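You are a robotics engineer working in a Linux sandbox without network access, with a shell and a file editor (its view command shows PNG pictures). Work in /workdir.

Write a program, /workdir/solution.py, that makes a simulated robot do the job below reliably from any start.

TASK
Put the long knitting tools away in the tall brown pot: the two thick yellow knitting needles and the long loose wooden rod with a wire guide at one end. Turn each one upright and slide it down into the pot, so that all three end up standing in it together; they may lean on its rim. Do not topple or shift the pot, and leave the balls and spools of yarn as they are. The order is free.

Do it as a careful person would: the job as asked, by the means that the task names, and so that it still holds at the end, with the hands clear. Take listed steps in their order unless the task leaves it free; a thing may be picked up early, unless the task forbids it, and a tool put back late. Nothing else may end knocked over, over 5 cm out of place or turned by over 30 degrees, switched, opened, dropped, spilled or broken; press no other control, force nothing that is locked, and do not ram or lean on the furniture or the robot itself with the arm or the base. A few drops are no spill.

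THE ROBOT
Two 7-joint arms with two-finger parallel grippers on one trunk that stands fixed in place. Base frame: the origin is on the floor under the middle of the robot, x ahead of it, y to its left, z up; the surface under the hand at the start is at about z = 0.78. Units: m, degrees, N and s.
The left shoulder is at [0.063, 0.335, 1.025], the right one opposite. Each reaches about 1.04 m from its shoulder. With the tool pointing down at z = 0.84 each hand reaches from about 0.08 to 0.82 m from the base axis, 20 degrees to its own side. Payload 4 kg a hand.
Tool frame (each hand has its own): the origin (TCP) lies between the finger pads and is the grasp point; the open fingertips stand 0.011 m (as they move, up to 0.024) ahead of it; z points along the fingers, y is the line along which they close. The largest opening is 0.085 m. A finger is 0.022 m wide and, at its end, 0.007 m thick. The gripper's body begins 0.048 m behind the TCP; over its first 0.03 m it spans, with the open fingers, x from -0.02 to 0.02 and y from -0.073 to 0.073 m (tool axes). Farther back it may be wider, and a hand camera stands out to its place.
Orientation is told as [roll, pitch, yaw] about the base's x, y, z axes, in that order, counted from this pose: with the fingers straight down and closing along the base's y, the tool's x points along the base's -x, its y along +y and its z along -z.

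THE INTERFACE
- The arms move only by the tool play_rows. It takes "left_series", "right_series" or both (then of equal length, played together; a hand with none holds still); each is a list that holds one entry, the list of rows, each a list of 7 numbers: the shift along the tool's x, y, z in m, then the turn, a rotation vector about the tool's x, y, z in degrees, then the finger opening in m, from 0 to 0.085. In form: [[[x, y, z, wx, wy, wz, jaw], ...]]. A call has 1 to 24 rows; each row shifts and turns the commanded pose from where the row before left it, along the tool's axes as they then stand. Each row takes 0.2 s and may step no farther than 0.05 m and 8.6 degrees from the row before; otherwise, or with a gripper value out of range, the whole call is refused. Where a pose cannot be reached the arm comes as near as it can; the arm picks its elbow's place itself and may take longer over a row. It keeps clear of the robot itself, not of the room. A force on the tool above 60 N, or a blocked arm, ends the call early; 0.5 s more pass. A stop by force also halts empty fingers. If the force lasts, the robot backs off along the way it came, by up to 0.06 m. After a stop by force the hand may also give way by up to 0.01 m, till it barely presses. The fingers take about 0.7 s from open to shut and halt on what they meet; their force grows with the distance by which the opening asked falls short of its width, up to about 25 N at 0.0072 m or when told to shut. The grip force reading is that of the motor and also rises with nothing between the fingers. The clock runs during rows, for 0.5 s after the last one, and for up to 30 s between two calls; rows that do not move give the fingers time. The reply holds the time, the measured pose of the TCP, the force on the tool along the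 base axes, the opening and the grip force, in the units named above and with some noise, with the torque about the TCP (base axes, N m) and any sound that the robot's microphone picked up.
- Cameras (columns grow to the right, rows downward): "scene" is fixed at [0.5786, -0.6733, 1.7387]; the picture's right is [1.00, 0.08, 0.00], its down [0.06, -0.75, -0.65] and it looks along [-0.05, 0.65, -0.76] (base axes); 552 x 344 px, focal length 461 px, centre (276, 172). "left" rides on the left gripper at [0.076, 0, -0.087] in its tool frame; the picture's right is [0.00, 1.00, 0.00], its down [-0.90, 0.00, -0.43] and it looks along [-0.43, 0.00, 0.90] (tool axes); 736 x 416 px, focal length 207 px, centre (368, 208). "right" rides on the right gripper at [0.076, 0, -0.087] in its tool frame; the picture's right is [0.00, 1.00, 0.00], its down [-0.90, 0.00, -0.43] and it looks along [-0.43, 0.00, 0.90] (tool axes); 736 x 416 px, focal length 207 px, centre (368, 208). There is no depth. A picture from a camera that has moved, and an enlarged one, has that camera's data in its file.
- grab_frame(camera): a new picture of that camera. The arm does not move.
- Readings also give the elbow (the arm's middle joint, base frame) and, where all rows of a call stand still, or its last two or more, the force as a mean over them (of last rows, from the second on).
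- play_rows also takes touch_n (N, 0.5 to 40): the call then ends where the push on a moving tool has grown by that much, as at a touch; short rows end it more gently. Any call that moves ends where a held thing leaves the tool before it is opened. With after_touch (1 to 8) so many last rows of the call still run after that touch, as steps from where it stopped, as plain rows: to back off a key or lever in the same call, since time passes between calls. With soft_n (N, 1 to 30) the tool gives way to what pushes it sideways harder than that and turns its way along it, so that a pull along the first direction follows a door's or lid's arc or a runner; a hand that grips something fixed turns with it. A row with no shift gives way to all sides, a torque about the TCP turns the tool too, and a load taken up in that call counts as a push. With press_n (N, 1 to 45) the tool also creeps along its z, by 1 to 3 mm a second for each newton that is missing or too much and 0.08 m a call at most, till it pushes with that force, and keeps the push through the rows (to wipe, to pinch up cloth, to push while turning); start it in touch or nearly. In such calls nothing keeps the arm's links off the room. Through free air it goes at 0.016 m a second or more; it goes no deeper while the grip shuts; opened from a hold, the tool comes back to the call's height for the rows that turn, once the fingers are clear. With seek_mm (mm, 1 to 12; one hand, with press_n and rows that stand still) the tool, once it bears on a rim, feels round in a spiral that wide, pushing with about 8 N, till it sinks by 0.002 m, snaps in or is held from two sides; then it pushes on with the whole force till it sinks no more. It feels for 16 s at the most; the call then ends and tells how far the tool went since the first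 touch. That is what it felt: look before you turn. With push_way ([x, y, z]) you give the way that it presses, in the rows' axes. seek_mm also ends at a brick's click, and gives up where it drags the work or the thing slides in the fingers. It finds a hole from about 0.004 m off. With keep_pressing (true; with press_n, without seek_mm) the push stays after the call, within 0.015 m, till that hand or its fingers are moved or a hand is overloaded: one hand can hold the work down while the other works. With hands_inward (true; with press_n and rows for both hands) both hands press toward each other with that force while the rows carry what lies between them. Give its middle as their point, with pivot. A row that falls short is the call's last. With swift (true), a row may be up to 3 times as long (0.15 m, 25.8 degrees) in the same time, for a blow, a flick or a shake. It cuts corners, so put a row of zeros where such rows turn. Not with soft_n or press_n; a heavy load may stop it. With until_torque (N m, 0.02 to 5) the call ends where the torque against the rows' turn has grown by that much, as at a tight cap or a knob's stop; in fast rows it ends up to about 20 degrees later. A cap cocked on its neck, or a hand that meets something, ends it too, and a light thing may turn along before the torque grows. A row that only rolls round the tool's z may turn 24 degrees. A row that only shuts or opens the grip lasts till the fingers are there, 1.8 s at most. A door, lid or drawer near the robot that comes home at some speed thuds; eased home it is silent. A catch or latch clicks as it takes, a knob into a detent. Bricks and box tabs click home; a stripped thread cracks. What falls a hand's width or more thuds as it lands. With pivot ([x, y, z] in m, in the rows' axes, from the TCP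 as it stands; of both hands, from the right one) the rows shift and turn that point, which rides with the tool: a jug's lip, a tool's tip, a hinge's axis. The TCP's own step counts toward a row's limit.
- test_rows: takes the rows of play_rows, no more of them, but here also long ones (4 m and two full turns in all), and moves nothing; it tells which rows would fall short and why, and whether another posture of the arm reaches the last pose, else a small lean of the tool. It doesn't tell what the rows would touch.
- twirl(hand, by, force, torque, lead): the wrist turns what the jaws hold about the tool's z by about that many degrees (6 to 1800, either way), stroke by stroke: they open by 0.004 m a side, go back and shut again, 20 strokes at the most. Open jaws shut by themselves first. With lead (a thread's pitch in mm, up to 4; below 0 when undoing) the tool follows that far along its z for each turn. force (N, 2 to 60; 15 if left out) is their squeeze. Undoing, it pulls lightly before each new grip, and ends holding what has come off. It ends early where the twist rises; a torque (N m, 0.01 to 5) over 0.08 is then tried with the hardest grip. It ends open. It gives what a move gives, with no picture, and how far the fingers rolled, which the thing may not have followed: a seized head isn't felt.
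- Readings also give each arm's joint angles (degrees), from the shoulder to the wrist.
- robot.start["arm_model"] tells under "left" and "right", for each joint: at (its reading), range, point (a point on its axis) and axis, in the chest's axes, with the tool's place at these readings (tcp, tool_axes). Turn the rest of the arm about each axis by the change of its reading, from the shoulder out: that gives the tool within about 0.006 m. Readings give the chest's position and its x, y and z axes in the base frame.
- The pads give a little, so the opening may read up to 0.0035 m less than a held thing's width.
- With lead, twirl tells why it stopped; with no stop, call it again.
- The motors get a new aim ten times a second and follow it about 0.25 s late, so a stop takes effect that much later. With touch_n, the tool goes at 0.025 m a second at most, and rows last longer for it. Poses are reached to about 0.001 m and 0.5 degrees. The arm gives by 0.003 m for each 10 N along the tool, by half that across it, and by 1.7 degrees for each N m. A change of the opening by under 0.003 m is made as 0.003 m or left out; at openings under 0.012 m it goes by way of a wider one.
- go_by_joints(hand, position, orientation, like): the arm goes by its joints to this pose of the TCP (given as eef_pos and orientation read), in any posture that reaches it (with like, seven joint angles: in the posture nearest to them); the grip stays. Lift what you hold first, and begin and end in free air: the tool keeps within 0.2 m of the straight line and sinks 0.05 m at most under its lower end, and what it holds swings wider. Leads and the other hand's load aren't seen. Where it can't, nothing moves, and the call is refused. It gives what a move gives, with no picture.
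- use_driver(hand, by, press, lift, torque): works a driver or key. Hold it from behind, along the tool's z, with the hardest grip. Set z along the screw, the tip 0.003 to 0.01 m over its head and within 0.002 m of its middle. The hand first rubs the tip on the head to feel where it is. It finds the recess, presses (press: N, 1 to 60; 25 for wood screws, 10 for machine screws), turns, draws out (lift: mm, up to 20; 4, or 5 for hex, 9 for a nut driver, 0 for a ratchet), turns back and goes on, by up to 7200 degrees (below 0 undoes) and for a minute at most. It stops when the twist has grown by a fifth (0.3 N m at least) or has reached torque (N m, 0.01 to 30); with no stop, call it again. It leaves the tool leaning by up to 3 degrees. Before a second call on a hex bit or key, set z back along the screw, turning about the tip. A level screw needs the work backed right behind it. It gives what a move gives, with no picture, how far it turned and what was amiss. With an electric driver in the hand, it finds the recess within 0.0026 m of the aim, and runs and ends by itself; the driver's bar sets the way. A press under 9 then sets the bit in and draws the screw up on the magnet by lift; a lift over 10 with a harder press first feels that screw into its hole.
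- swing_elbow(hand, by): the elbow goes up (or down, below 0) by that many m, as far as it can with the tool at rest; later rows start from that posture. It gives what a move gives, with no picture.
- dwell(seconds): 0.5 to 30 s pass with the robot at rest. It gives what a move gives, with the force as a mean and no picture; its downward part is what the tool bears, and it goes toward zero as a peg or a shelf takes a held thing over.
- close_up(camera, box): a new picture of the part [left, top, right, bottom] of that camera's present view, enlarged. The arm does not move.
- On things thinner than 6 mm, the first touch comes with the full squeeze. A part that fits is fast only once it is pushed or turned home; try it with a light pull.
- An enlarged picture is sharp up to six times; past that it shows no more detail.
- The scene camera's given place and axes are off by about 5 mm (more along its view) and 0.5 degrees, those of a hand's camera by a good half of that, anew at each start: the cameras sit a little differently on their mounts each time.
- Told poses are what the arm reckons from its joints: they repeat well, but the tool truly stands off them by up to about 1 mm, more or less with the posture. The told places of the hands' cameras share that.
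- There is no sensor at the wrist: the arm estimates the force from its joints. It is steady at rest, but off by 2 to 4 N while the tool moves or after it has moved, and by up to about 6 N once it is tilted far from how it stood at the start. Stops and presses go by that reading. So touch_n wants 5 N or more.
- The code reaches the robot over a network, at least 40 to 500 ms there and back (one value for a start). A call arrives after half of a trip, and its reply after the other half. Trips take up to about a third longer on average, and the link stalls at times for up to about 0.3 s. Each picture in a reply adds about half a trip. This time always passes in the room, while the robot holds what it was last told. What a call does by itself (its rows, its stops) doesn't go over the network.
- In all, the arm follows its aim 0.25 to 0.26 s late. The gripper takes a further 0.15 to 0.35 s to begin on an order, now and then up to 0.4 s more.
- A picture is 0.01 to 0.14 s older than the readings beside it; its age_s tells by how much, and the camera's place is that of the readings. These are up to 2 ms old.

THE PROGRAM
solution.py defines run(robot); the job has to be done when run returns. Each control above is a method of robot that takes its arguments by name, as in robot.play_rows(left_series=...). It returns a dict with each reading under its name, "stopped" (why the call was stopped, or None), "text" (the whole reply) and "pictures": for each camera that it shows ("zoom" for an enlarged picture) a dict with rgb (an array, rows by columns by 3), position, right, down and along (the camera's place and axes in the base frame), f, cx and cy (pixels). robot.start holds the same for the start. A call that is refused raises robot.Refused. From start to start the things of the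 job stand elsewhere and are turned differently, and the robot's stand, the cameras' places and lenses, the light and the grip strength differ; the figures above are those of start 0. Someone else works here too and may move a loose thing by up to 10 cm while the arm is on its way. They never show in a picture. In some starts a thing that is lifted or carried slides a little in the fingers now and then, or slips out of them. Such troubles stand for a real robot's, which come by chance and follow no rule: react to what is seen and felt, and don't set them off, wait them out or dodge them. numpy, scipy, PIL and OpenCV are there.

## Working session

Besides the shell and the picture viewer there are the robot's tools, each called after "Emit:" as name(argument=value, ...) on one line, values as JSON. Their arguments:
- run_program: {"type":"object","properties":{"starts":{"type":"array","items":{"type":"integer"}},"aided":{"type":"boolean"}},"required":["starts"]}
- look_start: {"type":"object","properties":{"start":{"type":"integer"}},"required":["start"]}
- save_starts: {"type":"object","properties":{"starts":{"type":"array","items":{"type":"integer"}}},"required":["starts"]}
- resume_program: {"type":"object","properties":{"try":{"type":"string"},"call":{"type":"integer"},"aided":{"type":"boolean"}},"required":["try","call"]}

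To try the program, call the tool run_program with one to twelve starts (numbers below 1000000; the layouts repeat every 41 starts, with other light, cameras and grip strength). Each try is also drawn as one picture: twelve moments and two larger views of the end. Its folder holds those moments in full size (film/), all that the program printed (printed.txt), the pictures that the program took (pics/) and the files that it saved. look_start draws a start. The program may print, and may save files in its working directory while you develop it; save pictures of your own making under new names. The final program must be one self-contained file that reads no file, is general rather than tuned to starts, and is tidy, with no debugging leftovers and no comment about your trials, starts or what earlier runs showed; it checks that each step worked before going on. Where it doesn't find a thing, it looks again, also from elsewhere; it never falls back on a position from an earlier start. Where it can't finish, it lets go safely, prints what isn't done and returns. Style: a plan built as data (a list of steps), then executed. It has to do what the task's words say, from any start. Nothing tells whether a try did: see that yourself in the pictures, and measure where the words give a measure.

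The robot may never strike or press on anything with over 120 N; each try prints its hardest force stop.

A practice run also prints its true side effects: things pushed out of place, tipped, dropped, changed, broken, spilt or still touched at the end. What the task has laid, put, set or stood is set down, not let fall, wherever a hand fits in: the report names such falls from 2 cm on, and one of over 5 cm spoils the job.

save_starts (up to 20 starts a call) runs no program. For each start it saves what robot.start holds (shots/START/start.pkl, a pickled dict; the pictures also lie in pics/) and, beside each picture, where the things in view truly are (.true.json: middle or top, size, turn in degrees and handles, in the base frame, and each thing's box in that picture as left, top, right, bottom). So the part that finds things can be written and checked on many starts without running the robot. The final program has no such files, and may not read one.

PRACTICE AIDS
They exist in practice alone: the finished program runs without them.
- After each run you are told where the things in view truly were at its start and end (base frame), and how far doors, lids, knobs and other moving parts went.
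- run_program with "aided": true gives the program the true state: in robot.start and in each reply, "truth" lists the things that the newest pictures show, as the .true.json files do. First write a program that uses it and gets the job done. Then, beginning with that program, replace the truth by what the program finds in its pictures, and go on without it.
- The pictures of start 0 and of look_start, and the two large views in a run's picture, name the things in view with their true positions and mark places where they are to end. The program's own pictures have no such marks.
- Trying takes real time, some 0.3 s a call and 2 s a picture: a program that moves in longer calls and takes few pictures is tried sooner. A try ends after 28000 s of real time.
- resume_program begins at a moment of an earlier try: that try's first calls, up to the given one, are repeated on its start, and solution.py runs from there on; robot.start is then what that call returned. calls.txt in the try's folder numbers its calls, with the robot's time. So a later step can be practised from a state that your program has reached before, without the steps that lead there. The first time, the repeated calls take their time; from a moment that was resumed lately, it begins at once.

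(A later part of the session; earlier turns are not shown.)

```bash
cd /workdir && cat src/a_head.py src/b_geom.py src/c_arm.py src/d_view.py
```

```text
"""Stand the two knitting needles and the wooden rod in the tall pot.

One hand takes a tool near one end, turns it upright and lowers it to the floor of the pot, while the
other hand's camera measures the pot and how the tool sits in the fingers. All places come from the
hand cameras; every move is checked first against a sphere model of the arms.
"""
import contextlib
import functools
import itertools
import warnings
from dataclasses import dataclass, replace

import cv2
import numpy as np
from scipy.optimize import least_squares
from scipy.spatial import cKDTree
from scipy.spatial.transform import Rotation

HANDS = ("left", "right")
UP = np.array([0.0, 0.0, 1.0])
TOOL_AT_REST = np.diag([-1.0, 1.0, -1.0])
CAMERA_PLACE = np.array([0.076, 0.0, -0.087])
CAMERA_PITCH = 25.6
PARKED = (-12, 0, 0, 75, 0, 70)  # joint angles that keep an arm at its own side
OPEN = 0.085
FINGERTIP = 0.024
STEREO = 0.05  # the step between pictures that are taken in a row
NEAR = 0.06  # how far before a grasp the hand takes its last look
TILTS = (0, 12, 25, 35, 45)  # of the hand towards the foot of the tool that it holds
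HOVER = 0.055  # how far a carried tool's foot waits over the rim

TABLE = 0.78
CLUTTER = TABLE + 0.11
POT_OUTER, POT_INNER = 0.045, 0.041
POT_FLOOR, POT_RIM = TABLE + 0.005, TABLE + 0.2
POINT = 0.016  # a needle's point is too thin to show, and comes on top of its length


@dataclass(frozen=True)
class Look:
    """How a tool shows in pictures; colours are mixes of log red, green and blue."""
    tints: tuple  # mixes in which it stands out by about 1 from what is beside it
    hues: tuple  # mixes, each followed by the least value that the tool's own colour has in it
    least: float  # the score from which it counts as seen


@dataclass(frozen=True)
class Kind:
    """A sort of long tool."""
    name: str
    count: int
    length: float
    radius: float
    knob: float  # its largest radius at the end that goes into the pot
    guide: float  # the reach of the wires at its other end
    opening: float  # of the fingers, before and after the grip
    holds: tuple  # distances of possible grips from its top
    lying: Look
    upright: Look

    def look(self, direction):
        return self.upright if abs(direction[2]) > 0.7 else self.lying


NEEDLE = Kind(
    "knitting needle", count=2, length=0.385, radius=0.0035, knob=0.007, guide=0.0, opening=0.03,
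    holds=(0.03, 0.05, 0.07, 0.09, 0.11, 0.135),
    lying=Look(tints=((0.5, 2.5, -3), (-5, 9, -2.5)), least=0.18,
               hues=((-1, 2, -1, 0.22), (1, -1, 0, 0.03), (1, 0, -1, 0.3))),
    upright=Look(tints=((0.5, 2.5, -3), (2, 0.5, -3)), least=0.3,
                 hues=((-1, 2, -1, 0.1), (1, -1, 0, 0.03), (1, 0, -1, 0.5))))
ROD = Kind(
    "wooden rod", count=1, length=0.32, radius=0.007, knob=0.007, guide=0.056, opening=0.04,
    holds=(0.04, 0.05, 0.06),
    lying=Look(tints=((0.5, -10.5, 11.5), (1, 1, 1), (3.5, 0.5, -2.5)), least=0.3,
               hues=((-1, 2, -1, -0.1), (1, -2, 1, -0.15), (1, 0, -1, 0.05), (-1, 0, 1, -1), (0.5, 0, 0, 2.1))),
    upright=Look(tints=((0.5, -10.5, 11.5), (1, 1, 1), (4, 0, -4), (3, -5, 0)), least=0.35,
                 hues=((-1, 2, -1, -0.18), (1, -2, 1, -0.12), (1, 0, -1, 0.2), (-1, 0, 1, -1.1), (0.5, 0, 0, 2))))
KINDS = (NEEDLE, ROD)  # in the order of the work: the rod's wires would be in the needles' way


class Setback(Exception):
    """A step did not work out."""


# ---------------------------------------------------------------- geometry

def norm(v):
    return np.linalg.norm(v, axis=-1)


def unit(v):
    v = np.asarray(v, float)
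    return v / (norm(v)[..., None] + 1e-12)


def lack(value, wanted):
    return np.clip(wanted - value, 0, None)


def level(v):
    return np.asarray(v) * (1.0, 1.0, 0.0)


def heading(degrees):
    angle = np.radians(degrees)
    return np.stack([np.cos(angle), np.sin(angle), np.zeros_like(angle)], -1)


def turn(axis, degrees):
    return Rotation.from_rotvec(unit(axis) * np.radians(degrees)).as_matrix()


def frame(z, x_hint):
    """Axes (as columns) with the given z and with x as near to the hint as can be."""
    y, z = np.broadcast_arrays(unit(np.cross(z, x_hint)), unit(z))
    return np.stack([np.cross(y, z), y, z], -1)


def between(a, b, spacing):
    return np.linspace(a, b, int(norm(np.subtract(b, a)) / spacing) + 2)


def sheet(centre, u, v, half_u, half_v, step):
    """A grid of points on a plane."""
    a, b = np.meshgrid(np.arange(-half_u, half_u, step), np.arange(-half_v, half_v, step))
    return np.asarray(centre) + a[..., None] * u + b[..., None] * v


def poses_between(start, end, step=0.045, degrees=8.0):
    """Evenly spaced poses on the straight way from one pose to another, without the first."""
    (p0, r0), (p1, r1) = start, end
    swing = Rotation.from_matrix(r0.T @ r1).as_rotvec()
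    count = int(max(norm(p1 - p0) / step, np.degrees(norm(swing)) / degrees)) + 1
    return [(p0 + s * (p1 - p0), r0 @ Rotation.from_rotvec(s * swing).as_matrix())
            for s in np.arange(1, count + 1) / count]


@dataclass(eq=False)
class Stick:
    """A long tool as a line from the end that goes into the pot to the other."""
    kind: Kind
    foot: np.ndarray
    top: np.ndarray

    @property
    def axis(self):
        return unit(self.top - self.foot)

    @property
    def middle(self):
        return (self.top + self.foot) / 2

    @property
    def upright(self):
        return abs(self.axis[2]) > 0.7

    @property
    def least(self):
        return self.kind.look(self.axis).least

    def reversed(self):
        return Stick(self.kind, self.top, self.foot)

    def moved(self, shift, axes=np.eye(3)):
        return Stick(self.kind, axes @ self.foot + shift, axes @ self.top + shift)

    def towards(self, direction):
        return self if self.axis @ direction > 0 else self.reversed()

    def slid(self, place, along):
        """The whole tool on the same line, with the point nearest to a place that far from its foot."""
        foot = self.foot + ((place - self.foot) @ self.axis - along) * self.axis
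        return Stick(self.kind, foot, foot + self.kind.length * self.axis)

    def seen_from(self, position, axes):
        return self.moved(-axes.T @ position, axes.T)

    def pinched(self, position, axes):
        """The tool in the plane between a hand's flat finger pads, where a grip keeps it."""
        local = self.seen_from(position, axes)
        return Stick(self.kind, local.foot * (1, 0, 1), local.top * (1, 0, 1)).moved(position, axes)

    def at_height(self, z):
        return self.foot + self.axis * (z - self.foot[2]) / self.axis[2]

    def distance(self, points):
        along = np.clip((points - self.foot) @ self.axis, 0, norm(self.top - self.foot))
        return norm(points - self.foot - along[..., None] * self.axis)

    def offset(self, other):
        """How far the other's ends lie from this one's."""
        return min(norm(self.foot - o.foot) + norm(self.top - o.top) for o in (other, other.reversed())) / 2

    def runs_along(self, other):
        """Whether the other is this very tool, or a mere part of its picture."""
        gaps = self.distance(np.linspace(other.foot, other.top, 11))
        return np.mean(gaps < (0.01 if other.kind == self.kind or self.upright else 0.035)) > 0.7

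    def lies_under(self, other):
        mine, theirs = between(self.foot, self.top, 0.003), between(other.foot, other.top, 0.003)
        gaps = norm(level(mine[:, None] - theirs))
        here, there = np.unravel_index(gaps.argmin(), gaps.shape)
        return gaps[here, there] < 0.012 and theirs[there, 2] > mine[here, 2]

    def spheres(self, spacing=0.008):
        """Rows of x, y, z, radius; the wire guide counts as a disc, since its roll is not known."""
        rows = [(*p, self.kind.radius) for p in between(self.foot, self.top + POINT * self.axis, spacing)]
        rows.append((*(self.foot + self.kind.knob * self.axis), self.kind.knob))
        if self.kind.guide:
            across = frame(self.axis, (0.31, 0.59, 0.74))
            for share, spoke in itertools.product((0.5, 1.0), heading(np.arange(0, 360, 30))):
                rows.append((*(self.top + share * self.kind.guide * across @ spoke), 0.01))
        return np.array(rows)


def of_kind(kind, sticks):
    return [stick for stick in sticks if stick.kind is kind]


# ---------------------------------------------------------------- the arms

def hand_spheres(jaw):
    """The hand at a finger opening, as rows of x, y, z, radius in the tool frame."""
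    tip = FINGERTIP - 0.057 + np.sqrt(0.057 ** 2 - (jaw / 2 - 0.006) ** 2)
    rows = [(0, 0, z, 0.04) for z in (-0.125, -0.16, -0.195, -0.23)]
    rows += [(0, 0, -0.27, 0.048), (0.084, 0, -0.104, 0.02), (0.055, 0, -0.118, 0.012),
             (-0.044, 0, -0.104, 0.024), (0, 0, -0.07, 0.022)]
    for side in (-1, 1):
        rows += [(0.06, side * 0.026, -0.158, 0.027), (0, side * 0.022, -0.088, 0.023)]
        rows += [(x, side * (jaw / 2 + 0.005), tip - back, 0.005)
                 for x in (-0.007, 0.007) for back in (0.004, 0.014, 0.026)]
        knuckle = np.array([0, side * (0.055 + 0.12 * jaw), -0.066 - 0.27 * jaw])
        joint = np.array([0, side * (0.021 + 0.55 * jaw), tip - 0.05])
        rows += [(*p, 0.013) for p in np.linspace(knuckle, joint, 4)]
        rows.append((0, side * (jaw / 2 + 0.009), tip - 0.04, 0.012))
        rows += [(x, *p, 0.009) for x in (-0.008, 0.008)
                 for p in np.linspace((side * 0.014, -0.075), (side * (jaw / 2 + 0.006), tip - 0.045), 4)]
    return np.array(rows)


def carried(spheres, positions, axes):
    """Spheres given in the tool frame, placed at one tool pose or at many."""
    centres = np.asarray(positions)[..., None, :] + spheres[:, :3] @ np.swapaxes(axes, -1, -2)
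    return np.concatenate([centres, np.broadcast_to(spheres[:, 3:], (*centres.shape[:-1], 1))], -1)


class Arm:
    """Kinematics of one arm, for many postures (rows of joint angles in degrees) at once."""
    UPPER, FORE = 7, 7

    def __init__(self, start, hand):
        model = start["arm_model"][hand]
        chest, chest_axes = np.array(start["chest position"]), np.array(start["chest axes"])
        self.zero = np.array(model["at"])
        self.low, self.high = np.array(model["range"]).T
        self.points = np.array(model["point"]) @ chest_axes + chest
        self.axes = unit(np.array(model["axis"]) @ chest_axes)
        self.tcp = np.array(model["tcp"]) @ chest_axes + chest
        self.tool = Rotation.from_matrix((np.array(model["tool_axes"]) @ chest_axes).T).as_matrix()
        self.shoulder, elbow, wrist = self.points[1::2]
        self.span, self.hand_length = norm(elbow - self.shoulder) + norm(wrist - elbow), norm(self.tcp - wrist)

    def may_reach(self, positions, axes):
        return norm(positions - self.hand_length * axes[..., 2] - self.shoulder) < self.span

    def forward(self, q):
        """Tool positions, tool axes, joint places and joint axes."""
        q = np.atleast_2d(q)
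        rot, shift = np.tile(np.eye(3), (len(q), 1, 1)), np.zeros((len(q), 3))
        places, axes = [], []
        for point, axis, angle in zip(self.points, self.axes, np.radians(q - self.zero).T):
            places.append(rot @ point + shift)
            axes.append(rot @ axis)
            rot = rot @ Rotation.from_rotvec(angle[:, None] * axis).as_matrix()
            shift = places[-1] - rot @ point
        return rot @ self.tcp + shift, rot @ self.tool, np.stack(places, 1), np.stack(axes, 1)

    def solve(self, positions, axes, q, rounds=40):
        """Least-motion postures from q to the tool poses, and whether they reach them."""
        q = np.array(np.atleast_2d(q), float)
        for _ in range(rounds):
            tcp, tool, places, joint_axes = self.forward(q)
            swing = Rotation.from_matrix(axes @ np.swapaxes(tool, 1, 2)).as_rotvec()
            error = np.concatenate([positions - tcp, 0.3 * swing], 1)
            rates = np.concatenate([np.cross(joint_axes, tcp[:, None] - places), 0.3 * joint_axes], 2)
            damped = np.swapaxes(rates, 1, 2) @ rates + 4e-4 * np.eye(6)
            step = np.degrees(rates @ np.linalg.solve(damped, error[..., None]))[..., 0]
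            step *= np.minimum(1, 25 / (np.abs(step).max(1, keepdims=True) + 1e-9))
            q = np.clip(q + step, self.low + 4, self.high - 4)
        return q, norm(error) < 0.002

    def postures(self, positions, axes, now):
        """Several postures for each tool pose: the pose's index and the joint angles."""
        positions, axes = np.reshape(positions, (-1, 3)), np.reshape(axes, (-1, 3, 3))
        seeds = [now] + [(a, 25, b, 80, c, 60, d) for a, b, c in ((0, 0, 0), (50, 40, -50), (-40, -40, 50))
                         for d in (-90, 90)]
        index = np.repeat(np.arange(len(positions)), len(seeds))
        q, reached = self.solve(positions[index], axes[index], np.tile(seeds, (len(positions), 1)))
        return index[reached], q[reached]

    def follow(self, q, poses):
        """The postures that rows through these tool poses lead to, and whether they go smoothly."""
        trail, smooth = [np.atleast_2d(q)], True
        for position, axes in poses:
            q, reached = self.solve(position, axes, trail[-1], rounds=6)
            smooth = smooth & reached & (np.abs(q - trail[-1]).max(1) < 25)
            trail.append(q)
        return np.stack(trail, 1), smooth

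    def strain(self, q):
        """A cost that grows near joint limits, a straight wrist or elbow, and for a low elbow."""
        shape, q = q.shape[:-1], q.reshape(-1, 7)
        room = np.minimum(q - self.low, self.high - q)
        near = np.clip(1 - room / 25, 0, 1) ** 2
        straight = np.clip(1 - np.abs(q[:, [3, 5]]) / 35, 0, 1) ** 2
        places = self.forward(q)[2]
        reach = unit(places[:, 5] - places[:, 1])
        elbow = unit(np.cross(np.cross(reach, places[:, 3] - places[:, 1]), reach))
        sideways = np.abs(np.sum(elbow * unit(np.cross(UP, reach)), 1))
        low = np.clip((self.shoulder[2] + 0.15 - places[:, 3, 2]) / 0.15, 0, None)
        return (near.sum(1) + straight.sum(1) + 0.5 * sideways ** 2 + low).reshape(shape)

    def spheres(self, q, tool_spheres):
        """Upper arm, forearm and whatever rides on the tool, for each posture."""
        tcp, tool, places, _ = self.forward(q)
        upper = np.linspace(places[:, 1], places[:, 3], self.UPPER, axis=1)
        fore = np.linspace(places[:, 3], places[:, 5], self.FORE, axis=1)
        links = np.concatenate([upper, fore], 1)
        links = np.concatenate([links, np.full((*links.shape[:2], 1), 0.058)], 2)
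        return np.concatenate([links, carried(tool_spheres, tcp, tool)], 1)


class Obstacles:
    """Spheres to keep away from, above a floor; the clutter is taken to rise towards the bench's far corners."""

    def __init__(self, spheres, floor, far=0.08):
        self.floor, self.far = floor, far
        self.groups = [(cKDTree(spheres[spheres[:, 3] == r, :3]), r) for r in np.unique(spheres[:, 3])]

    def gaps(self, spheres):
        """The free distance around each sphere."""
        centres, radii = spheres[..., :3], spheres[..., 3]
        corner = np.minimum(centres[..., 0] - 0.7, np.abs(centres[..., 1]) - 0.25)
        nearest = centres[..., 2] - self.floor - (self.floor >= CLUTTER) * np.clip(corner + 0.05, 0, 0.1)
        for tree, radius in self.groups:
            nearest = np.minimum(nearest, tree.query(centres, distance_upper_bound=self.far + radii.max(initial=0) + radius)[0] - radius)
        return np.minimum(nearest - radii, self.far)

    def arm_gap(self, arm, q, tool_spheres):
        """The least free distance for each posture, also from the arm's own links and the bench's sides."""
        body = arm.spheres(q.reshape(-1, 7), tool_spheres)
        own = np.concatenate([body[:, :arm.UPPER], body[:, :1] - (0, 0, 0.1, 0), body[:, :1] - (0, 0, 0.2, 0)], 1)
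        tool = body[:, arm.UPPER + arm.FORE:]
        folded = norm(own[:, :, None, :3] - tool[:, None, :, :3]) - own[:, :, None, 3] - tool[:, None, :, 3]
        sides = 0.6 - np.abs(body[..., 1]) - body[..., 3] + np.clip(0.3 - body[..., 0], 0, None)
        return np.minimum.reduce([self.gaps(body).min(1), folded.min((1, 2)), sides.min(1)]).reshape(q.shape[:-1])


def joint_way(arm, start, goal, gap_of, margin=0.04):
    """Postures that lead from start to goal in straight pieces which keep the margin, or None."""
    need = min(margin, *(gap_of(np.array([start, goal])) - 0.004))

    def clear(a, b):
        return gap_of(between(a, b, 4.0)).min() >= need

    if clear(start, goal):
        return [goal]
    dice = np.random.default_rng(0)
    vias = start + dice.uniform(0, 1, (900, 1)) * (goal - start) + dice.normal(0, 1, (900, 7)) * dice.uniform(5, 45, (900, 1))
    vias = np.clip(vias, arm.low + 10, arm.high - 10)
    vias = vias[gap_of(vias) >= need + 0.005]
    vias = vias[np.argsort(norm(vias - start) + norm(vias - goal))][:150]
    first, last = [], []
    for via in vias:
        from_start, to_goal = clear(start, via), clear(via, goal)
        if from_start and to_goal:
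            return [via, goal]
        first += [via] * bool(from_start)
        last += [via] * bool(to_goal)
    pairs = sorted(itertools.product(first, last), key=lambda pair: norm(pair[0] - pair[1]))
    return next(([a, b, goal] for a, b in pairs[:60] if clear(a, b)), None)


# ---------------------------------------------------------------- pictures

class View:
    """A picture with its camera. `mount` is the correction that all pictures of that camera share."""
    COARSE = 4

    def __init__(self, picture, camera, mount, body):
        self.rgb = np.asarray(picture["rgb"])
        self.camera, self.mount = camera, mount
        self.f, self.centre = picture["f"], np.array([picture["cx"], picture["cy"]]) - 0.5
        self.told_position = np.array(picture["position"])
        self.told_axes = Rotation.from_matrix(np.array([picture[k] for k in ("right", "down", "along")]).T).as_matrix()
        self.size = np.array(self.rgb.shape[1::-1])
        self.logs = np.log(self.rgb.astype(np.float32) + 14)
        self.robot_range = self._range_to(body)
        self.pot = None

    def _range_to(self, spheres):
        """How far each (coarse) pixel looks before it meets the robot."""
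        columns, rows = (np.arange(self.COARSE / 2, n + self.COARSE / 2, self.COARSE) for n in self.size)
        rays = self.rays(np.stack(np.meshgrid(columns, rows), -1)) @ self.told_axes.T
        return range_to_spheres(self.told_position, rays, spheres)

    def pose(self, mount=None):
        mount = self.mount if mount is None else mount
        return (self.told_position + self.told_axes @ mount[:3],
                self.told_axes @ Rotation.from_rotvec(mount[3:]).as_matrix())

    @property
    def position(self):
        return self.pose()[0]

    def rays(self, pixels):
        """Directions in the camera's own axes."""
        return unit(np.concatenate([(pixels - self.centre) / self.f, np.ones_like(pixels[..., :1])], -1))

    def project(self, points):
        position, axes = self.pose()
        local = (points - position) @ axes
        return self.centre + self.f * local[..., :2] / np.maximum(local[..., 2:], 1e-4)

    def covers(self, points):
        """Which points are in the picture and not behind the robot."""
        pixels = self.project(points)
        inside = np.all((pixels > 1) & (pixels < self.size - 2), -1)
        cell = (np.clip(pixels, 0, self.size - 1) // self.COARSE).astype(int)
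        return inside & (self.robot_range[cell[..., 1], cell[..., 0]] > norm(points - self.position))

    def sees(self, points):
        return self.covers(points) & (self.pot is None or ~self._behind_pot(points))

    def _behind_pot(self, points):
        eye, sight = self.position, points - self.position
        square = np.sum(level(sight) ** 2, -1) + 1e-9
        nearest = sight @ level(self.pot - eye) / square
        chord = nearest ** 2 - (norm(level(self.pot - eye)) ** 2 - POT_OUTER ** 2) / square
        enter, leave = (nearest + side * np.sqrt(np.abs(chord)) for side in (-1, 1))
        walled = [(share > 0) & (share < 1) & (eye[2] + share * sight[..., 2] < POT_RIM - 0.002) for share in (enter, leave)]
        return (chord > 0) & (walled[0] | walled[1] | (enter < 1) & (leave > 1) & (points[..., 2] < POT_RIM - 0.05))

    def sample(self, image, points):
        """The image's values at a two-dimensional array of points."""
        pixels = np.clip(self.project(points), -10, 5000).astype(np.float32)
        return cv2.remap(image, pixels, None, cv2.INTER_LINEAR, borderMode=cv2.BORDER_REPLICATE)


def range_to_spheres(origin, rays, spheres):
    """The distance along each ray to the first sphere; spheres that touch the origin do not count."""
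    offsets = (spheres[:, :3] - origin).astype(np.float32)
    beyond = norm(offsets) > spheres[:, 3] + 0.012
    offsets, radii = offsets[beyond], spheres[beyond, 3].astype(np.float32) + 0.002
    along = rays.astype(np.float32) @ offsets.T
    hit = (along > 0) & (along ** 2 > norm(offsets) ** 2 - radii ** 2)
    return np.where(hit, along - radii, np.inf).min(-1)


def in_camera(points, mount):
    """Where points of the tool frame fall in that hand's picture, as slopes from its axis."""
    axes = turn((0, 1, 0), -CAMERA_PITCH) @ turn(UP, 90)
    local = (points - CAMERA_PLACE - axes @ mount[:3]) @ axes @ Rotation.from_rotvec(mount[3:]).as_matrix()
    return local[..., :2] / local[..., 2:]


class Calibration:
    """Finds how the hand cameras sit on their mounts, from the open fingertips and from what pictures share."""
    SPREAD = np.array([0.003, 0.003, 0.006] + [np.radians(0.4)] * 3)
    PAD_OUTLINE = np.array([(10.5, 48.2, 10), (10.5, 42.2, 10), (-10.5, 42.2, 10), (-10.5, 42.2, -10)]) / 1000

    def __init__(self):
        self.mounts = {hand: np.zeros(6) for hand in HANDS}
        self.known, self.pairs = [], []

    def add(self, view):
        free = cv2.erode(np.isinf(view.robot_range).astype(np.uint8), np.ones((5, 5), np.uint8))
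        free = cv2.resize(free, tuple(view.size), interpolation=cv2.INTER_NEAREST)
        finder = cv2.SIFT_create(1500, contrastThreshold=0.02, enable_precise_upscale=True)
        spots, marks = finder.detectAndCompute(cv2.cvtColor(view.rgb, cv2.COLOR_RGB2GRAY), free)
        if len(spots) < 20:
            return
        rays = view.rays(np.array([spot.pt for spot in spots]))
        for other, other_rays, other_marks in self.known:
            if norm(view.position - other.position) < 0.04:
                continue
            matches = np.array([(a.queryIdx, a.trainIdx) for a, b in cv2.BFMatcher().knnMatch(marks, other_marks, 2)
                                if a.distance < 0.75 * b.distance], int).reshape(-1, 2)
            pair = (view, rays[matches[:, 0]], other, other_rays[matches[:, 1]])
            fitting = np.flatnonzero(np.abs(self._misses(pair, self.mounts)) < 0.035)
            if len(fitting) >= 12:
                chosen = np.random.default_rng(0).permutation(fitting)[:60]
                self.pairs.append((view, pair[1][chosen], other, pair[3][chosen]))
        self.known.append((view, rays, marks))

    @staticmethod
    def _misses(pair, mounts):
        """The angles by which matched rays miss each other."""
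        view, rays, other, other_rays = pair
        (p0, a0), (p1, a1) = view.pose(mounts[view.camera]), other.pose(mounts[other.camera])
        n0, n1 = np.cross(p1 - p0, rays @ a0.T), np.cross(p1 - p0, other_rays @ a1.T)
        return np.sum(n0 * (other_rays @ a1.T), 1) / np.sqrt(norm(n0) ** 2 + norm(n1) ** 2 + 1e-12)

    def _fingertips(self):
        """For each finger: its hand, its outline, and where the middle of that lies in the mean picture."""
        shifts = sheet((0, 0), (1, 0), (0, 1), 14, 14, 0.25).reshape(-1, 1, 2)
        for hand, side in itertools.product(HANDS, (-1, 1)):
            views = [view for view, _, _ in self.known if view.camera == hand]
            if not views:
                continue
            grey = np.mean([view.rgb.mean(-1) for view in views], 0).astype(np.float32)
            outline = self.PAD_OUTLINE * (1, side, 1)
            corners = in_camera(outline, self.mounts[hand]) * views[0].f + views[0].centre
            points = np.linspace(corners[:-1], corners[1:], 12, axis=1)[:, 2:-2].reshape(-1, 2)
            outward = np.repeat(side * unit(np.diff(corners, axis=0))[:, ::-1] * (-1, 1), 8, 0)
            outer, inner = (cv2.remap(grey, np.float32(points + shifts + s * outward), None, cv2.INTER_CUBIC) for s in (1, -1))
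            shift = shifts[np.argmax(np.tanh((outer - inner) / 60).sum(1)), 0]
            yield hand, outline, (corners.mean(0) + shift - views[0].centre) / views[0].f

    def solve(self):
        """Fits the mounts; matches that disagree count less and less, the fingertips always in full."""
        def misses(x):
            mounts = dict(zip(HANDS, x.reshape(2, 6) * self.SPREAD))
            matched = np.concatenate([np.zeros(0)] + [self._misses(pair, mounts) / 0.003 for pair in self.pairs])
            fingers = [(in_camera(outline, mounts[hand]).mean(0) - seen) / (0.0005, 0.002)
                       for hand, outline, seen in fingertips]
            return np.concatenate([x, 1.5 * matched / (1 + matched ** 2) ** softness, *fingers])

        x = np.concatenate([self.mounts[hand] / self.SPREAD for hand in HANDS])
        for softness in (0.25, 0.42):
            fingertips = list(self._fingertips())
            x = least_squares(misses, x, max_nfev=20).x
            for hand, mount in zip(HANDS, x.reshape(2, 6) * self.SPREAD):
                self.mounts[hand][:] = mount
```

```bash
cd /workdir && cat src/e_find.py
```

```text
# ---------------------------------------------------------------- finding the long tools

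def best_run(values):
    """The slice with the largest sum."""
    total = np.concatenate([[0], np.cumsum(values)])
    end = int(np.argmax(total - np.minimum.accumulate(total)))
    return slice(int(np.argmin(total[:end + 1])), end)


def steady_solution(rows, misses):
    """The x near 0 for which rows @ x is near the misses, with little regard for the rows that disagree."""
    weights = np.ones(len(rows))
    for _ in range(8):
        x = np.linalg.solve(rows.T * weights @ rows + np.eye(rows.shape[1]), rows.T * weights @ misses)
        weights = 1 / (1 + (rows @ x - misses) ** 2)
    return x


def hue_fit(look, logs):
    """1 for colours that a tool can have, fading to 0 for others."""
    hues = np.float32(look.hues)
    return np.clip(1 + (logs @ hues[:, :3].T - hues[:, 3]).min(-1) / 0.18, 0, 1)


def ridge_points(image, usable):
    """Middles of bright lines some four pixels wide: places, normal angles and weights."""
    image = cv2.GaussianBlur(image, (0, 0), 0.9)
    soft = cv2.GaussianBlur(image, (0, 0), 1.5)
    xx, yy, xy = (cv2.Sobel(soft, -1, *order) for order in ((2, 0), (0, 2), (1, 1)))
    xx_wide, yy_wide, xy_wide = (cv2.GaussianBlur(part, (0, 0), 0.8) for part in (xx, yy, xy))
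    angle = 0.5 * np.arctan2(-2 * xy_wide, yy_wide - xx_wide)
    bend = np.hypot(xx - yy, 2 * xy) - xx - yy
    grid = np.indices(image.shape, np.float32)[::-1].transpose(1, 2, 0)
    normal = np.stack([np.cos(angle), np.sin(angle)], -1)

    def beside(source, distance):
        return np.maximum(*(cv2.remap(source, grid + s * distance * normal, None, cv2.INTER_LINEAR) for s in (-1, 1)))

    contrast = image - beside(image, 4.0)
    chosen = usable & (contrast > 0.2) & (bend >= beside(bend, 1.0))
    return grid[chosen], angle[chosen], np.minimum(contrast[chosen], 1)


def straight_runs(places, angles, weights, shortest, count):
    """The strongest straight stretches among ridge points, as pairs of end points."""
    bins = (np.round(np.degrees(angles) * 2).astype(int)[:, None] + np.arange(-14, 15)) % 360
    theta = np.radians(bins / 2)
    cells = bins * 4000 + np.round(places[:, :1] * np.cos(theta) + places[:, 1:] * np.sin(theta)).astype(int) + 2000
    keys, cells = np.unique(cells, return_inverse=True)
    cells, weights, runs = cells.reshape(bins.shape), weights.copy(), []
    for _ in range(count if len(places) else 0):
        votes = np.bincount(cells.ravel(), np.repeat(weights, bins.shape[1]))
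        key = keys[np.argmax(np.convolve(votes, (0.6, 1, 0.6), "same"))]
        normal = heading(key // 4000 / 2)[:2]
        along = np.array([-normal[1], normal[0]])
        near = np.flatnonzero((np.abs(places @ normal - (key % 4000 - 2000)) < 1.3) & (weights > 0)
                              & (np.abs(np.sin(angles - np.radians(key // 4000 / 2))) < 0.25))
        if len(near) < 5:
            break
        steps = np.round(places[near] @ along).astype(int)
        steps -= steps.min()
        run = best_run(np.minimum(np.bincount(steps, weights[near]), 1.5) - 0.2)
        members = places[near[(steps >= run.start) & (steps < run.stop)]]
        weights[near] = 0
        if run.stop - run.start > shortest:
            middle = members.mean(0)
            direction = np.linalg.svd(members - middle, full_matrices=False)[2][0]
            spread = (members - middle) @ direction
            runs.append(middle + np.outer([spread.min(), spread.max()], direction))
    return runs


def lines_on(view, kind, plane, count=8):
    """Lines that look like this kind of tool, as they fall on a plane (centre, two axes, two half sizes)."""
    grid, look = sheet(*plane, 0.55 * kind.radius), kind.look(plane[2])
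    usable = cv2.erode(view.sees(grid).astype(np.uint8), np.ones((5, 5), np.uint8)) > 0
    logs, step_u, step_v = view.sample(view.logs, grid), grid[0, 1] - grid[0, 0], grid[1, 0] - grid[0, 0]
    usable &= hue_fit(look, cv2.blur(logs, (3, 3))) > 0.3
    return [grid[0, 0] + run[:, :1] * step_u + run[:, 1:] * step_v for tint in np.float32(look.tints)
            for run in straight_runs(*ridge_points(logs @ tint, usable), 0.05 / norm(step_u), count)]


def crossed(view, line, other_view, other_line):
    """The stretch in space that two cameras' lines have in common, or None."""
    sights = [(v.position, unit(ends - v.position)) for v, ends in ((view, line), (other_view, other_line))]
    normals = np.array([unit(np.cross(*rays)) for _, rays in sights])
    axis = np.cross(*normals)
    if norm(axis) < 0.12:
        return None
    spans = []
    for (eye, rays), (other_eye, _), normal in zip(sights, sights[::-1], normals[::-1]):
        ranges = (other_eye - eye) @ normal / (rays @ normal)
        if ranges.min() < 0.05:
            return None
        spans.append(eye + ranges[:, None] * rays)
    ends, axis = np.vstack(spans), unit(axis)
    along = ends @ axis
    shared = min(along[:2].max(), along[2:].max()) - max(along[:2].min(), along[2:].min())
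    return ends[np.argsort(along)[1:3]] if shared > 0.04 else None


def contrasts(view, kind, points, axis, offsets=(0.0,), wider=0.0):
    """How much a line stands out from both its sides, at points along it and at offsets across it."""
    look, sight = kind.look(axis), points - view.position
    across = unit(np.cross(axis, sight))[:, None]
    grid = points[:, None] + across * np.asarray(offsets)[:, None]
    side = across * (kind.radius + wider + 0.001 + 1.8 * norm(sight) / view.f)[:, None, None]
    left, core_a, core_b, right = (cv2.blur(view.sample(view.logs, grid + shift), (1, 3))
                                   for shift in (-side, -0.4 * kind.radius * across, 0.4 * kind.radius * across, side))
    core, tints = (core_a + core_b) / 2, np.float32(look.tints).T
    return np.minimum((core - left) @ tints, (core - right) @ tints).max(-1) * hue_fit(look, core)


def edges(view, kind, points, axis, offsets):
    """How sharply the colour changes at both sides of a tool, at points along a line and at offsets across it."""
    sight = points - view.position
    across, pixel = unit(np.cross(axis, sight))[:, None], (norm(sight) / view.f)[:, None, None]
    sides = [points[:, None] + across * (offsets[:, None] + side * kind.radius) for side in (-1, 1)]
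    steps = [view.sample(view.logs, side + pixel * across) - view.sample(view.logs, side - pixel * across)
             for side in sides]
    return np.sqrt(np.prod([norm(cv2.blur(step, (1, 3))) for step in steps], 0))


def apart_from(view, points, radius, others):
    """Which points do not run into other tools in this picture."""
    rays, apart = unit(points - view.position), np.ones(len(points), bool)
    for stick in others:
        spots = between(stick.foot, stick.top, 0.003) - view.position
        angles = np.sqrt(np.clip(2 - 2 * rays @ unit(spots).T, 0, None))
        apart &= (angles - (radius + stick.kind.radius) / norm(spots)).min(1) > 1.5 / view.f
    return apart


def evidence(views, kind, points, others=(), wider=0.0):
    """For points on a line: how much the pictures show a tool there, and how well they can tell (both 0 to 1)."""
    total, count = np.zeros(len(points)), np.zeros(len(points))
    for view in views:
        seen = view.sees(points)
        if seen.any():
            seen &= apart_from(view, points, kind.radius, others)
            shown = contrasts(view, kind, points, unit(points[-1] - points[0]), (-0.0015, 0, 0.0015), wider).max(1)
            weight = seen * np.minimum(kind.radius * view.f / norm(points - view.position), 2) ** 2
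            total, count = total + weight * np.clip(2 * shown - 0.3, 0, 1), count + weight
    return total / np.maximum(count, 1e-6), np.minimum(count / 3, 1)


def is_gone(views, stick, others):
    """Whether the pictures show that the tool is not at its place."""
    stick = fitted(views, stick, others)
    shown, weight = evidence(views, stick.kind, between(stick.foot, stick.top, 0.003), others)
    return (shown - 0.25) @ weight < -3


def placed(views, stick, others, play):
    """The tool slid along its line to where it is seen best, and a score that is high if it is seen to end there."""
    step, kind, beyond = 0.003, stick.kind, 20
    size, spare = round(kind.length / step) + 1, round(play / step)
    reach = np.arange(size + 2 * (spare + beyond))
    points = stick.middle + np.outer((reach - reach.mean()) * step, stick.axis)
    shown, weight = evidence(views, kind, points, others, wider=kind.knob - kind.radius)
    gains = np.convolve(((np.minimum(shown / 0.3, 1) - 0.45) * weight)[beyond:-beyond], np.ones(size), "valid")
    first = beyond + np.argmax(gains - 0.025 * np.abs(np.arange(len(gains)) - spare))
    inside, before, after = (np.sum(shown[a:b] * weight[a:b]) / (np.sum(weight[a:b]) + 0.1 * (b - a)) for a, b in (
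        (first, first + size), (first - beyond, first - 4), (first + size + 4, first + size + beyond)))
    return Stick(kind, points[first], points[first + size - 1]), inside - 0.7 * max(before, after)


def fitted(views, stick, others=(), reach=0.006, fixed=np.zeros(3)):
    """The tool's line drawn onto the middle of what the pictures show, without a shift in the fixed direction."""
    slack = 0.01 * (np.eye(3) - np.outer(fixed, fixed))
    for _ in range(3):
        shares = np.linspace(0.02, 0.98, 100)
        points, offsets = stick.foot + np.outer(shares, stick.top - stick.foot), np.linspace(-reach, reach, 25)
        rows, misses = [], []
        for view in views:
            seen = (view.sees(points) & apart_from(view, points, stick.kind.radius, others)).reshape(-1, 4).all(1)
            strips = contrasts(view, stick.kind, points, stick.axis, offsets).reshape(-1, 4, len(offsets)).mean(1)
            for block in np.flatnonzero(seen & (strips.max(1) > 0.25)):
                strip, share = strips[block], shares[4 * block:4 * block + 4].mean()
                peak = best_run(strip - 0.6 * strip.max())
                sight = stick.foot + share * (stick.top - stick.foot) - view.position
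                trust = min(strip.max(), 1) / (0.0004 + 0.3 * norm(sight) / view.f)
                across = unit(np.cross(stick.axis, sight)) @ slack
                rows.append(trust * np.concatenate([(1 - share) * across, share * across]))
                misses.append(trust * np.average(offsets[peak], weights=strip[peak] - 0.6 * strip.max()))
        if len(rows) < 4:
            break
        shift = steady_solution(np.array(rows), np.array(misses))
        stick = Stick(stick.kind, stick.foot + slack @ shift[:3], stick.top + slack @ shift[3:])
        reach = max(0.7 * reach, 1.2 * stick.kind.radius)
    return stick


def pivoted(views, stick, others, fixed):
    """A held tool, turned between the pads to where it is seen. The rod's shading is uneven, so its edges count."""
    if stick.kind is NEEDLE:
        return fitted(views, stick, others, 0.015, fixed)
    step, free, shares = 0.0005, unit(np.cross(stick.axis, fixed)), np.linspace(0.02, 0.98, 100)
    points, shifts = stick.foot + np.outer(shares, stick.top - stick.foot), sheet((0, 0), *np.eye(2), 0.025, 0.008, step)
    total = -20 * norm(shifts)
    for view in views:
        seen = view.sees(points) & apart_from(view, points, stick.kind.radius, others)
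        strips = np.tanh(4 * edges(view, stick.kind, points, stick.axis, step * np.arange(-50, 51)))
        across = unit(np.cross(stick.axis, stick.middle - view.position)) @ free
        columns = np.round(shifts @ (1 - shares, shares) * across / step).astype(int) + 50
        total += strips[np.arange(len(points)), columns] @ seen
    foot, top = shifts.reshape(-1, 2)[np.argmax(total)]
    return Stick(stick.kind, stick.foot + foot * free, stick.top + top * free)


def find_sticks(views, kind, wanted, others, hints, plane_for, settled, play, fixed=np.zeros(3)):
    """Up to `wanted` tools of a kind that several pictures agree on. `settled` turns a line into a tool where one
    can be, else into None; `play` is how far along its line that tool may still be off."""
    def rated(guess, known):
        stick = settled(fitted(views, guess, known, fixed=fixed))
        stick, score = placed(views, stick, known, min(play, 0.06)) if stick else (guess, 0)
        return stick, score - stick.least

    def fresh(candidates, known):
        return [guess for guess in candidates if not any(stick.runs_along(guess) for stick in known)]

    lines = [(view, line) for view in views for line in lines_on(view, kind, plane_for(view))]
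    spans = [crossed(*a, *b) for a, b in itertools.combinations(lines, 2) if a[0] is not b[0]]
    guesses = [Stick(kind, *span) for span in spans if span is not None]
    guesses += [fitted(views, hint, others, 0.012, fixed) for hint in hints]
    guesses = [placed(views, guess, (), play) for guess in map(settled, guesses) if guess]
    shortlist, found = [], []
    for guess, _ in sorted(guesses, key=lambda guess: -guess[1]):
        shortlist += fresh([guess], [*others, *shortlist]) if len(shortlist) < 14 else []
    shortlist = [rated(guess, others)[0] for guess in shortlist]
    while len(found) <= wanted:
        known = [*others, *found]
        best = sorted(fresh(shortlist, known), key=lambda guess: -placed(views, guess, known, 0.03)[1])[:2]
        stick, excess = max((rated(guess, known) for guess in best), key=lambda pair: pair[1], default=(None, 0))
        if excess <= 0:
            break
        found.append(stick)
    while found:
        excesses = np.zeros(len(found))
        for index, stick in enumerate(found):
            found[index], excesses[index] = rated(stick, [*others, *found[:index], *found[index + 1:]])
        LOG(kind.name, "guesses", len(guesses), "excess", np.round(excesses, 2))  # DEV
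        if len(found) <= wanted and excesses.min() > 0:
            break
        del found[excesses.argmin()]
    return found


def point_mark(view, stick, patch):
    """About 1 if the yellow at the needle's top is slim like its point, about 0 if it is wide like its knob."""
    shaft, yellow = np.linspace(stick.top, stick.foot, 60), np.float32(NEEDLE.lying.hues[0][:3])
    colours = view.sample(view.logs, shaft[view.sees(shaft), None])
    share = patch[4:13, 7:24] @ yellow / max(np.percentile(colours @ yellow, 80), 0.3)
    return 1 - 1.5 * np.clip((share - 0.5) / 0.3, 0, 1).mean()


def cap_mark(view, stick, patch):
    """About 1 if the rod's top has a spot that is bluer than its surroundings and paler than the wood."""
    shaft, patch = np.linspace(stick.top, stick.foot, 60), cv2.blur(patch, (3, 3))
    colours = view.sample(view.logs, shaft[view.sees(shaft), None])
    blue, warmth = patch[..., 2], patch[8, 10:28, 0] - patch[8, 10:28, 2]
    spot = blue[8, 10:28] - np.maximum.reduce([blue[1, 10:28], blue[15, 10:28], blue[8, 20:38]])
    return np.clip(3 * np.minimum(spot, 2 * (np.median(colours[..., 0] - colours[..., 2]) - warmth)).max(), 0, 1)


def top_mark(views, stick):
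    """How much the tool's top looks as a top should, from 0 to 1; a half if it is not in view."""
    marks, weights = [0.5], [1e-6]
    for view in views:
        if view.sees(stick.top + np.outer((-0.03, 0, 0.012), stick.axis)).all():
            across = unit(np.cross(stick.axis, stick.top - view.position))
            patch = view.sample(view.logs, sheet(stick.top, stick.axis, across, 0.044, 0.017, 0.002))
            marks.append((cap_mark if stick.kind is ROD else point_mark)(view, stick, patch))
            weights.append((view.f / norm(stick.top - view.position)) ** 2)
    return np.average(marks, weights=weights)


def footed(views, stick, margin=0.0):
    """The tool, turned round if its foot looks more like a top than its top does, by a margin."""
    LOG("marks", round(top_mark(views, stick), 2), round(top_mark(views, stick.reversed()), 2))  # DEV
    return stick.reversed() if top_mark(views, stick.reversed()) > top_mark(views, stick) + margin else stick


BENCH = ((0.62, 0.0, TABLE + 0.03), heading(0), heading(90), 0.55, 0.6)


def facing(centre, half_width, half_height):
    """For each view, the upright plane through a place that faces its camera."""
    return lambda view: (centre, unit(np.cross(UP, centre - view.position)), UP, half_width, half_height)


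def find_lying(views, kind, wanted, others, hints=(), plane=BENCH):
    """Tools that lie about. Wooden edges look much like the rod, so that has to show its cap as well."""
    def settled(stick):
        low, high = sorted((stick.foot[2], stick.top[2]))
        return stick if TABLE - 0.015 < low < CLUTTER and high < POT_RIM + 0.06 and not stick.upright else None

    def capped(stick):
        return placed(views, stick, others, 0)[1] + top_mark(views, footed(views, stick)) > 1.3

    found = find_sticks(views, kind, wanted + 2 * (kind is ROD), others, hints, lambda view: plane, settled, 0.3)
    return [stick for stick in found if kind is NEEDLE or capped(stick)][:wanted]


def find_standing(views, kind, wanted, others, hints, pot):
    def settled(line):
        if abs(line.axis[2]) < 0.87 or norm(level(line.at_height(POT_RIM) - pot)) > POT_OUTER + 0.005:
            return None
        seen, foot = line.at_height(POT_RIM + 0.06), line.at_height(POT_FLOOR)
        foot -= unit(level(foot - pot)) * lack(POT_INNER, norm(level(foot - pot)))
        return Stick(kind, foot, seen).slid(foot, 0)

    plane_for = facing(pot + (POT_RIM + 0.08) * UP, 0.17, 0.14)
    return find_sticks(views, kind, wanted, others, hints, plane_for, settled, 0.018)


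def find_held(views, expected, position, axes, others):
    """The tool in the hand with this pose, or None. The rod's cap keeps it from sliding far."""
    def gripped(line):
        return line.pinched(position, axes).towards(expected.axis).slid(position, below)

    def settled(line):
        stick = gripped(line)
        return stick if stick.axis @ expected.axis > 0.7 and stick.distance(position) < 0.03 else None

    below, plane_for = (position - expected.foot) @ expected.axis, facing(expected.middle, 0.3, 0.25)
    for stick in find_sticks(views, expected.kind, 1, others, [expected], plane_for, settled, 0.03, axes[:, 1]):
        return pivoted(views, gripped(stick) if stick.kind is ROD else stick, others, axes[:, 1])
    return None


# ---------------------------------------------------------------- finding the pot and the things around

def mouth_match(views, grid, step):
    """For a grid at the rim's height: how much each place looks like the middle of a dark mouth with a light rim."""
    total, count = np.zeros(grid.shape[:2]), np.zeros(grid.shape[:2])
    for view in views:
        logs, seen = cv2.blur(view.sample(view.logs, grid), (2, 2)), view.covers(grid)
        light, brown = logs[..., 1], logs[..., 0] > logs[..., 2]
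        for spoke in heading(np.arange(0, 360, 15))[:, :2]:
            inner, outer = (np.round(-r * spoke[::-1] / step).astype(int) for r in (0.035, 0.043))
            both = np.roll(seen, inner, (0, 1)) & np.roll(seen, outer, (0, 1))
            rise = np.roll(light, outer, (0, 1)) - np.roll(light, inner, (0, 1))
            total += both * np.roll(brown, inner, (0, 1)) * np.clip(rise / 0.3, -1, 1)
            count += both
    return total / (count + 8)


def outline_match(views, pots):
    """For places of the pot's axis: how well its two sides and its rim's two circles fall on edges in the pictures."""
    spokes, total, count = heading(np.arange(0, 360, 15)), 0, 0
    rims = pots[:, None] + POT_RIM * UP + np.vstack([POT_INNER * spokes, POT_OUTER * spokes])
    wall = pots[:, None] + np.outer(np.linspace(TABLE + 0.03, POT_RIM - 0.01, 12), UP)
    ways = np.vstack([np.tile(np.cross(UP, spokes), (2, 1)), np.tile(UP, (24, 1))])
    for view in views:
        aside = 1.01 * POT_OUTER * unit(np.cross(UP, wall - view.position))
        points = np.concatenate([rims, wall - aside, wall + aside], 1)
        sight, seen = points - view.position, view.covers(points)
        pixel = unit(np.cross(ways, sight)) * norm(sight)[..., None] / view.f
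        steps = norm(view.sample(view.logs, points + pixel) - view.sample(view.logs, points - pixel))
        total, count = total + np.sum(np.tanh(3 * steps) * seen, 1), count + seen.sum(1)
    return total / (count + 8)


def find_pot(views, last=None):
    """The place of the pot's axis, near where it was last or anywhere on the bench, or None."""
    centre, half, least = (BENCH[0], 0.55, 1.8) if last is None else (last, 0.18, 1.5)
    step, inner = 0.002, np.s_[24:-24, 24:-24]
    grid = sheet(level(centre) + POT_RIM * UP, heading(0), heading(90), half, half, step)
    mouths, places = mouth_match(views, grid, step)[inner].ravel(), level(grid[inner].reshape(-1, 3))
    best = np.argsort(-mouths)[:1500]
    places, scores = places[best], mouths[best] + 2 * outline_match(views, places[best])
    LOG("pot score", scores.max())  # DEV
    if scores.max() < least:
        return None
    near = norm(places - places[np.argmax(scores)]) < 0.005
    return np.average(places[near], 0, np.exp(15 * scores[near]))


def stereo_points(first, second, sticks):
    """The surface points that two pictures, taken side by side, agree on, without those of the given tools."""
    if (second.position - first.position) @ first.told_axes[:, 0] < 0:
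        first, second = second, first
    base = second.position - first.position
    axes = frame(np.cross(base, first.told_axes[:, 1]), base)
    pixels = np.indices(first.size[::-1])[::-1].transpose(1, 2, 0)
    rays = first.rays(pixels.astype(float))
    rays = rays / rays[..., 2:] @ axes.T
    matcher = cv2.StereoSGBM_create(0, 96, 5, P1=600, P2=2400, disp12MaxDiff=1, uniquenessRatio=12,
                                    speckleWindowSize=120, speckleRange=1)
    shifts = matcher.compute(*(view.sample(view.rgb, view.position + rays) for view in (first, second))) / 16
    points = first.position + rays[shifts > 8] * (first.f * norm(base) / shifts[shifts > 8])[:, None]
    points = points[first.sees(points) & second.sees(points) & (points[:, 2] > TABLE - 0.02)]
    points = points[np.unique(np.round(points / 0.003), axis=0, return_index=True)[1]]
    return points[apart_from(first, points, 0.004, sticks) & apart_from(second, points, 0.004, sticks)]


def surface_near(views, spot, sticks):
    """The things around a spot as tiny spheres, from three pictures in a row; two pairs have to agree."""
    clouds = [stereo_points(a, b, sticks) for a, b in zip(views, views[1:])]
    clouds = [cloud[norm(cloud - spot) < 0.25] for cloud in clouds]
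    kept = [np.zeros((0, 3))]
    for cloud, check, blind in zip(clouds, clouds[::-1], (views[2], views[0])):
        if len(cloud) and len(check):
            confirmed = cKDTree(check).query(cloud)[0] < 0.008
            kept.append(cloud[confirmed | (~blind.sees(cloud) & (cloud[:, 2] < CLUTTER))])
    points = np.vstack(kept)
    return np.pad(points[points[:, 2] > TABLE + 0.022], ((0, 0), (0, 1)))
```

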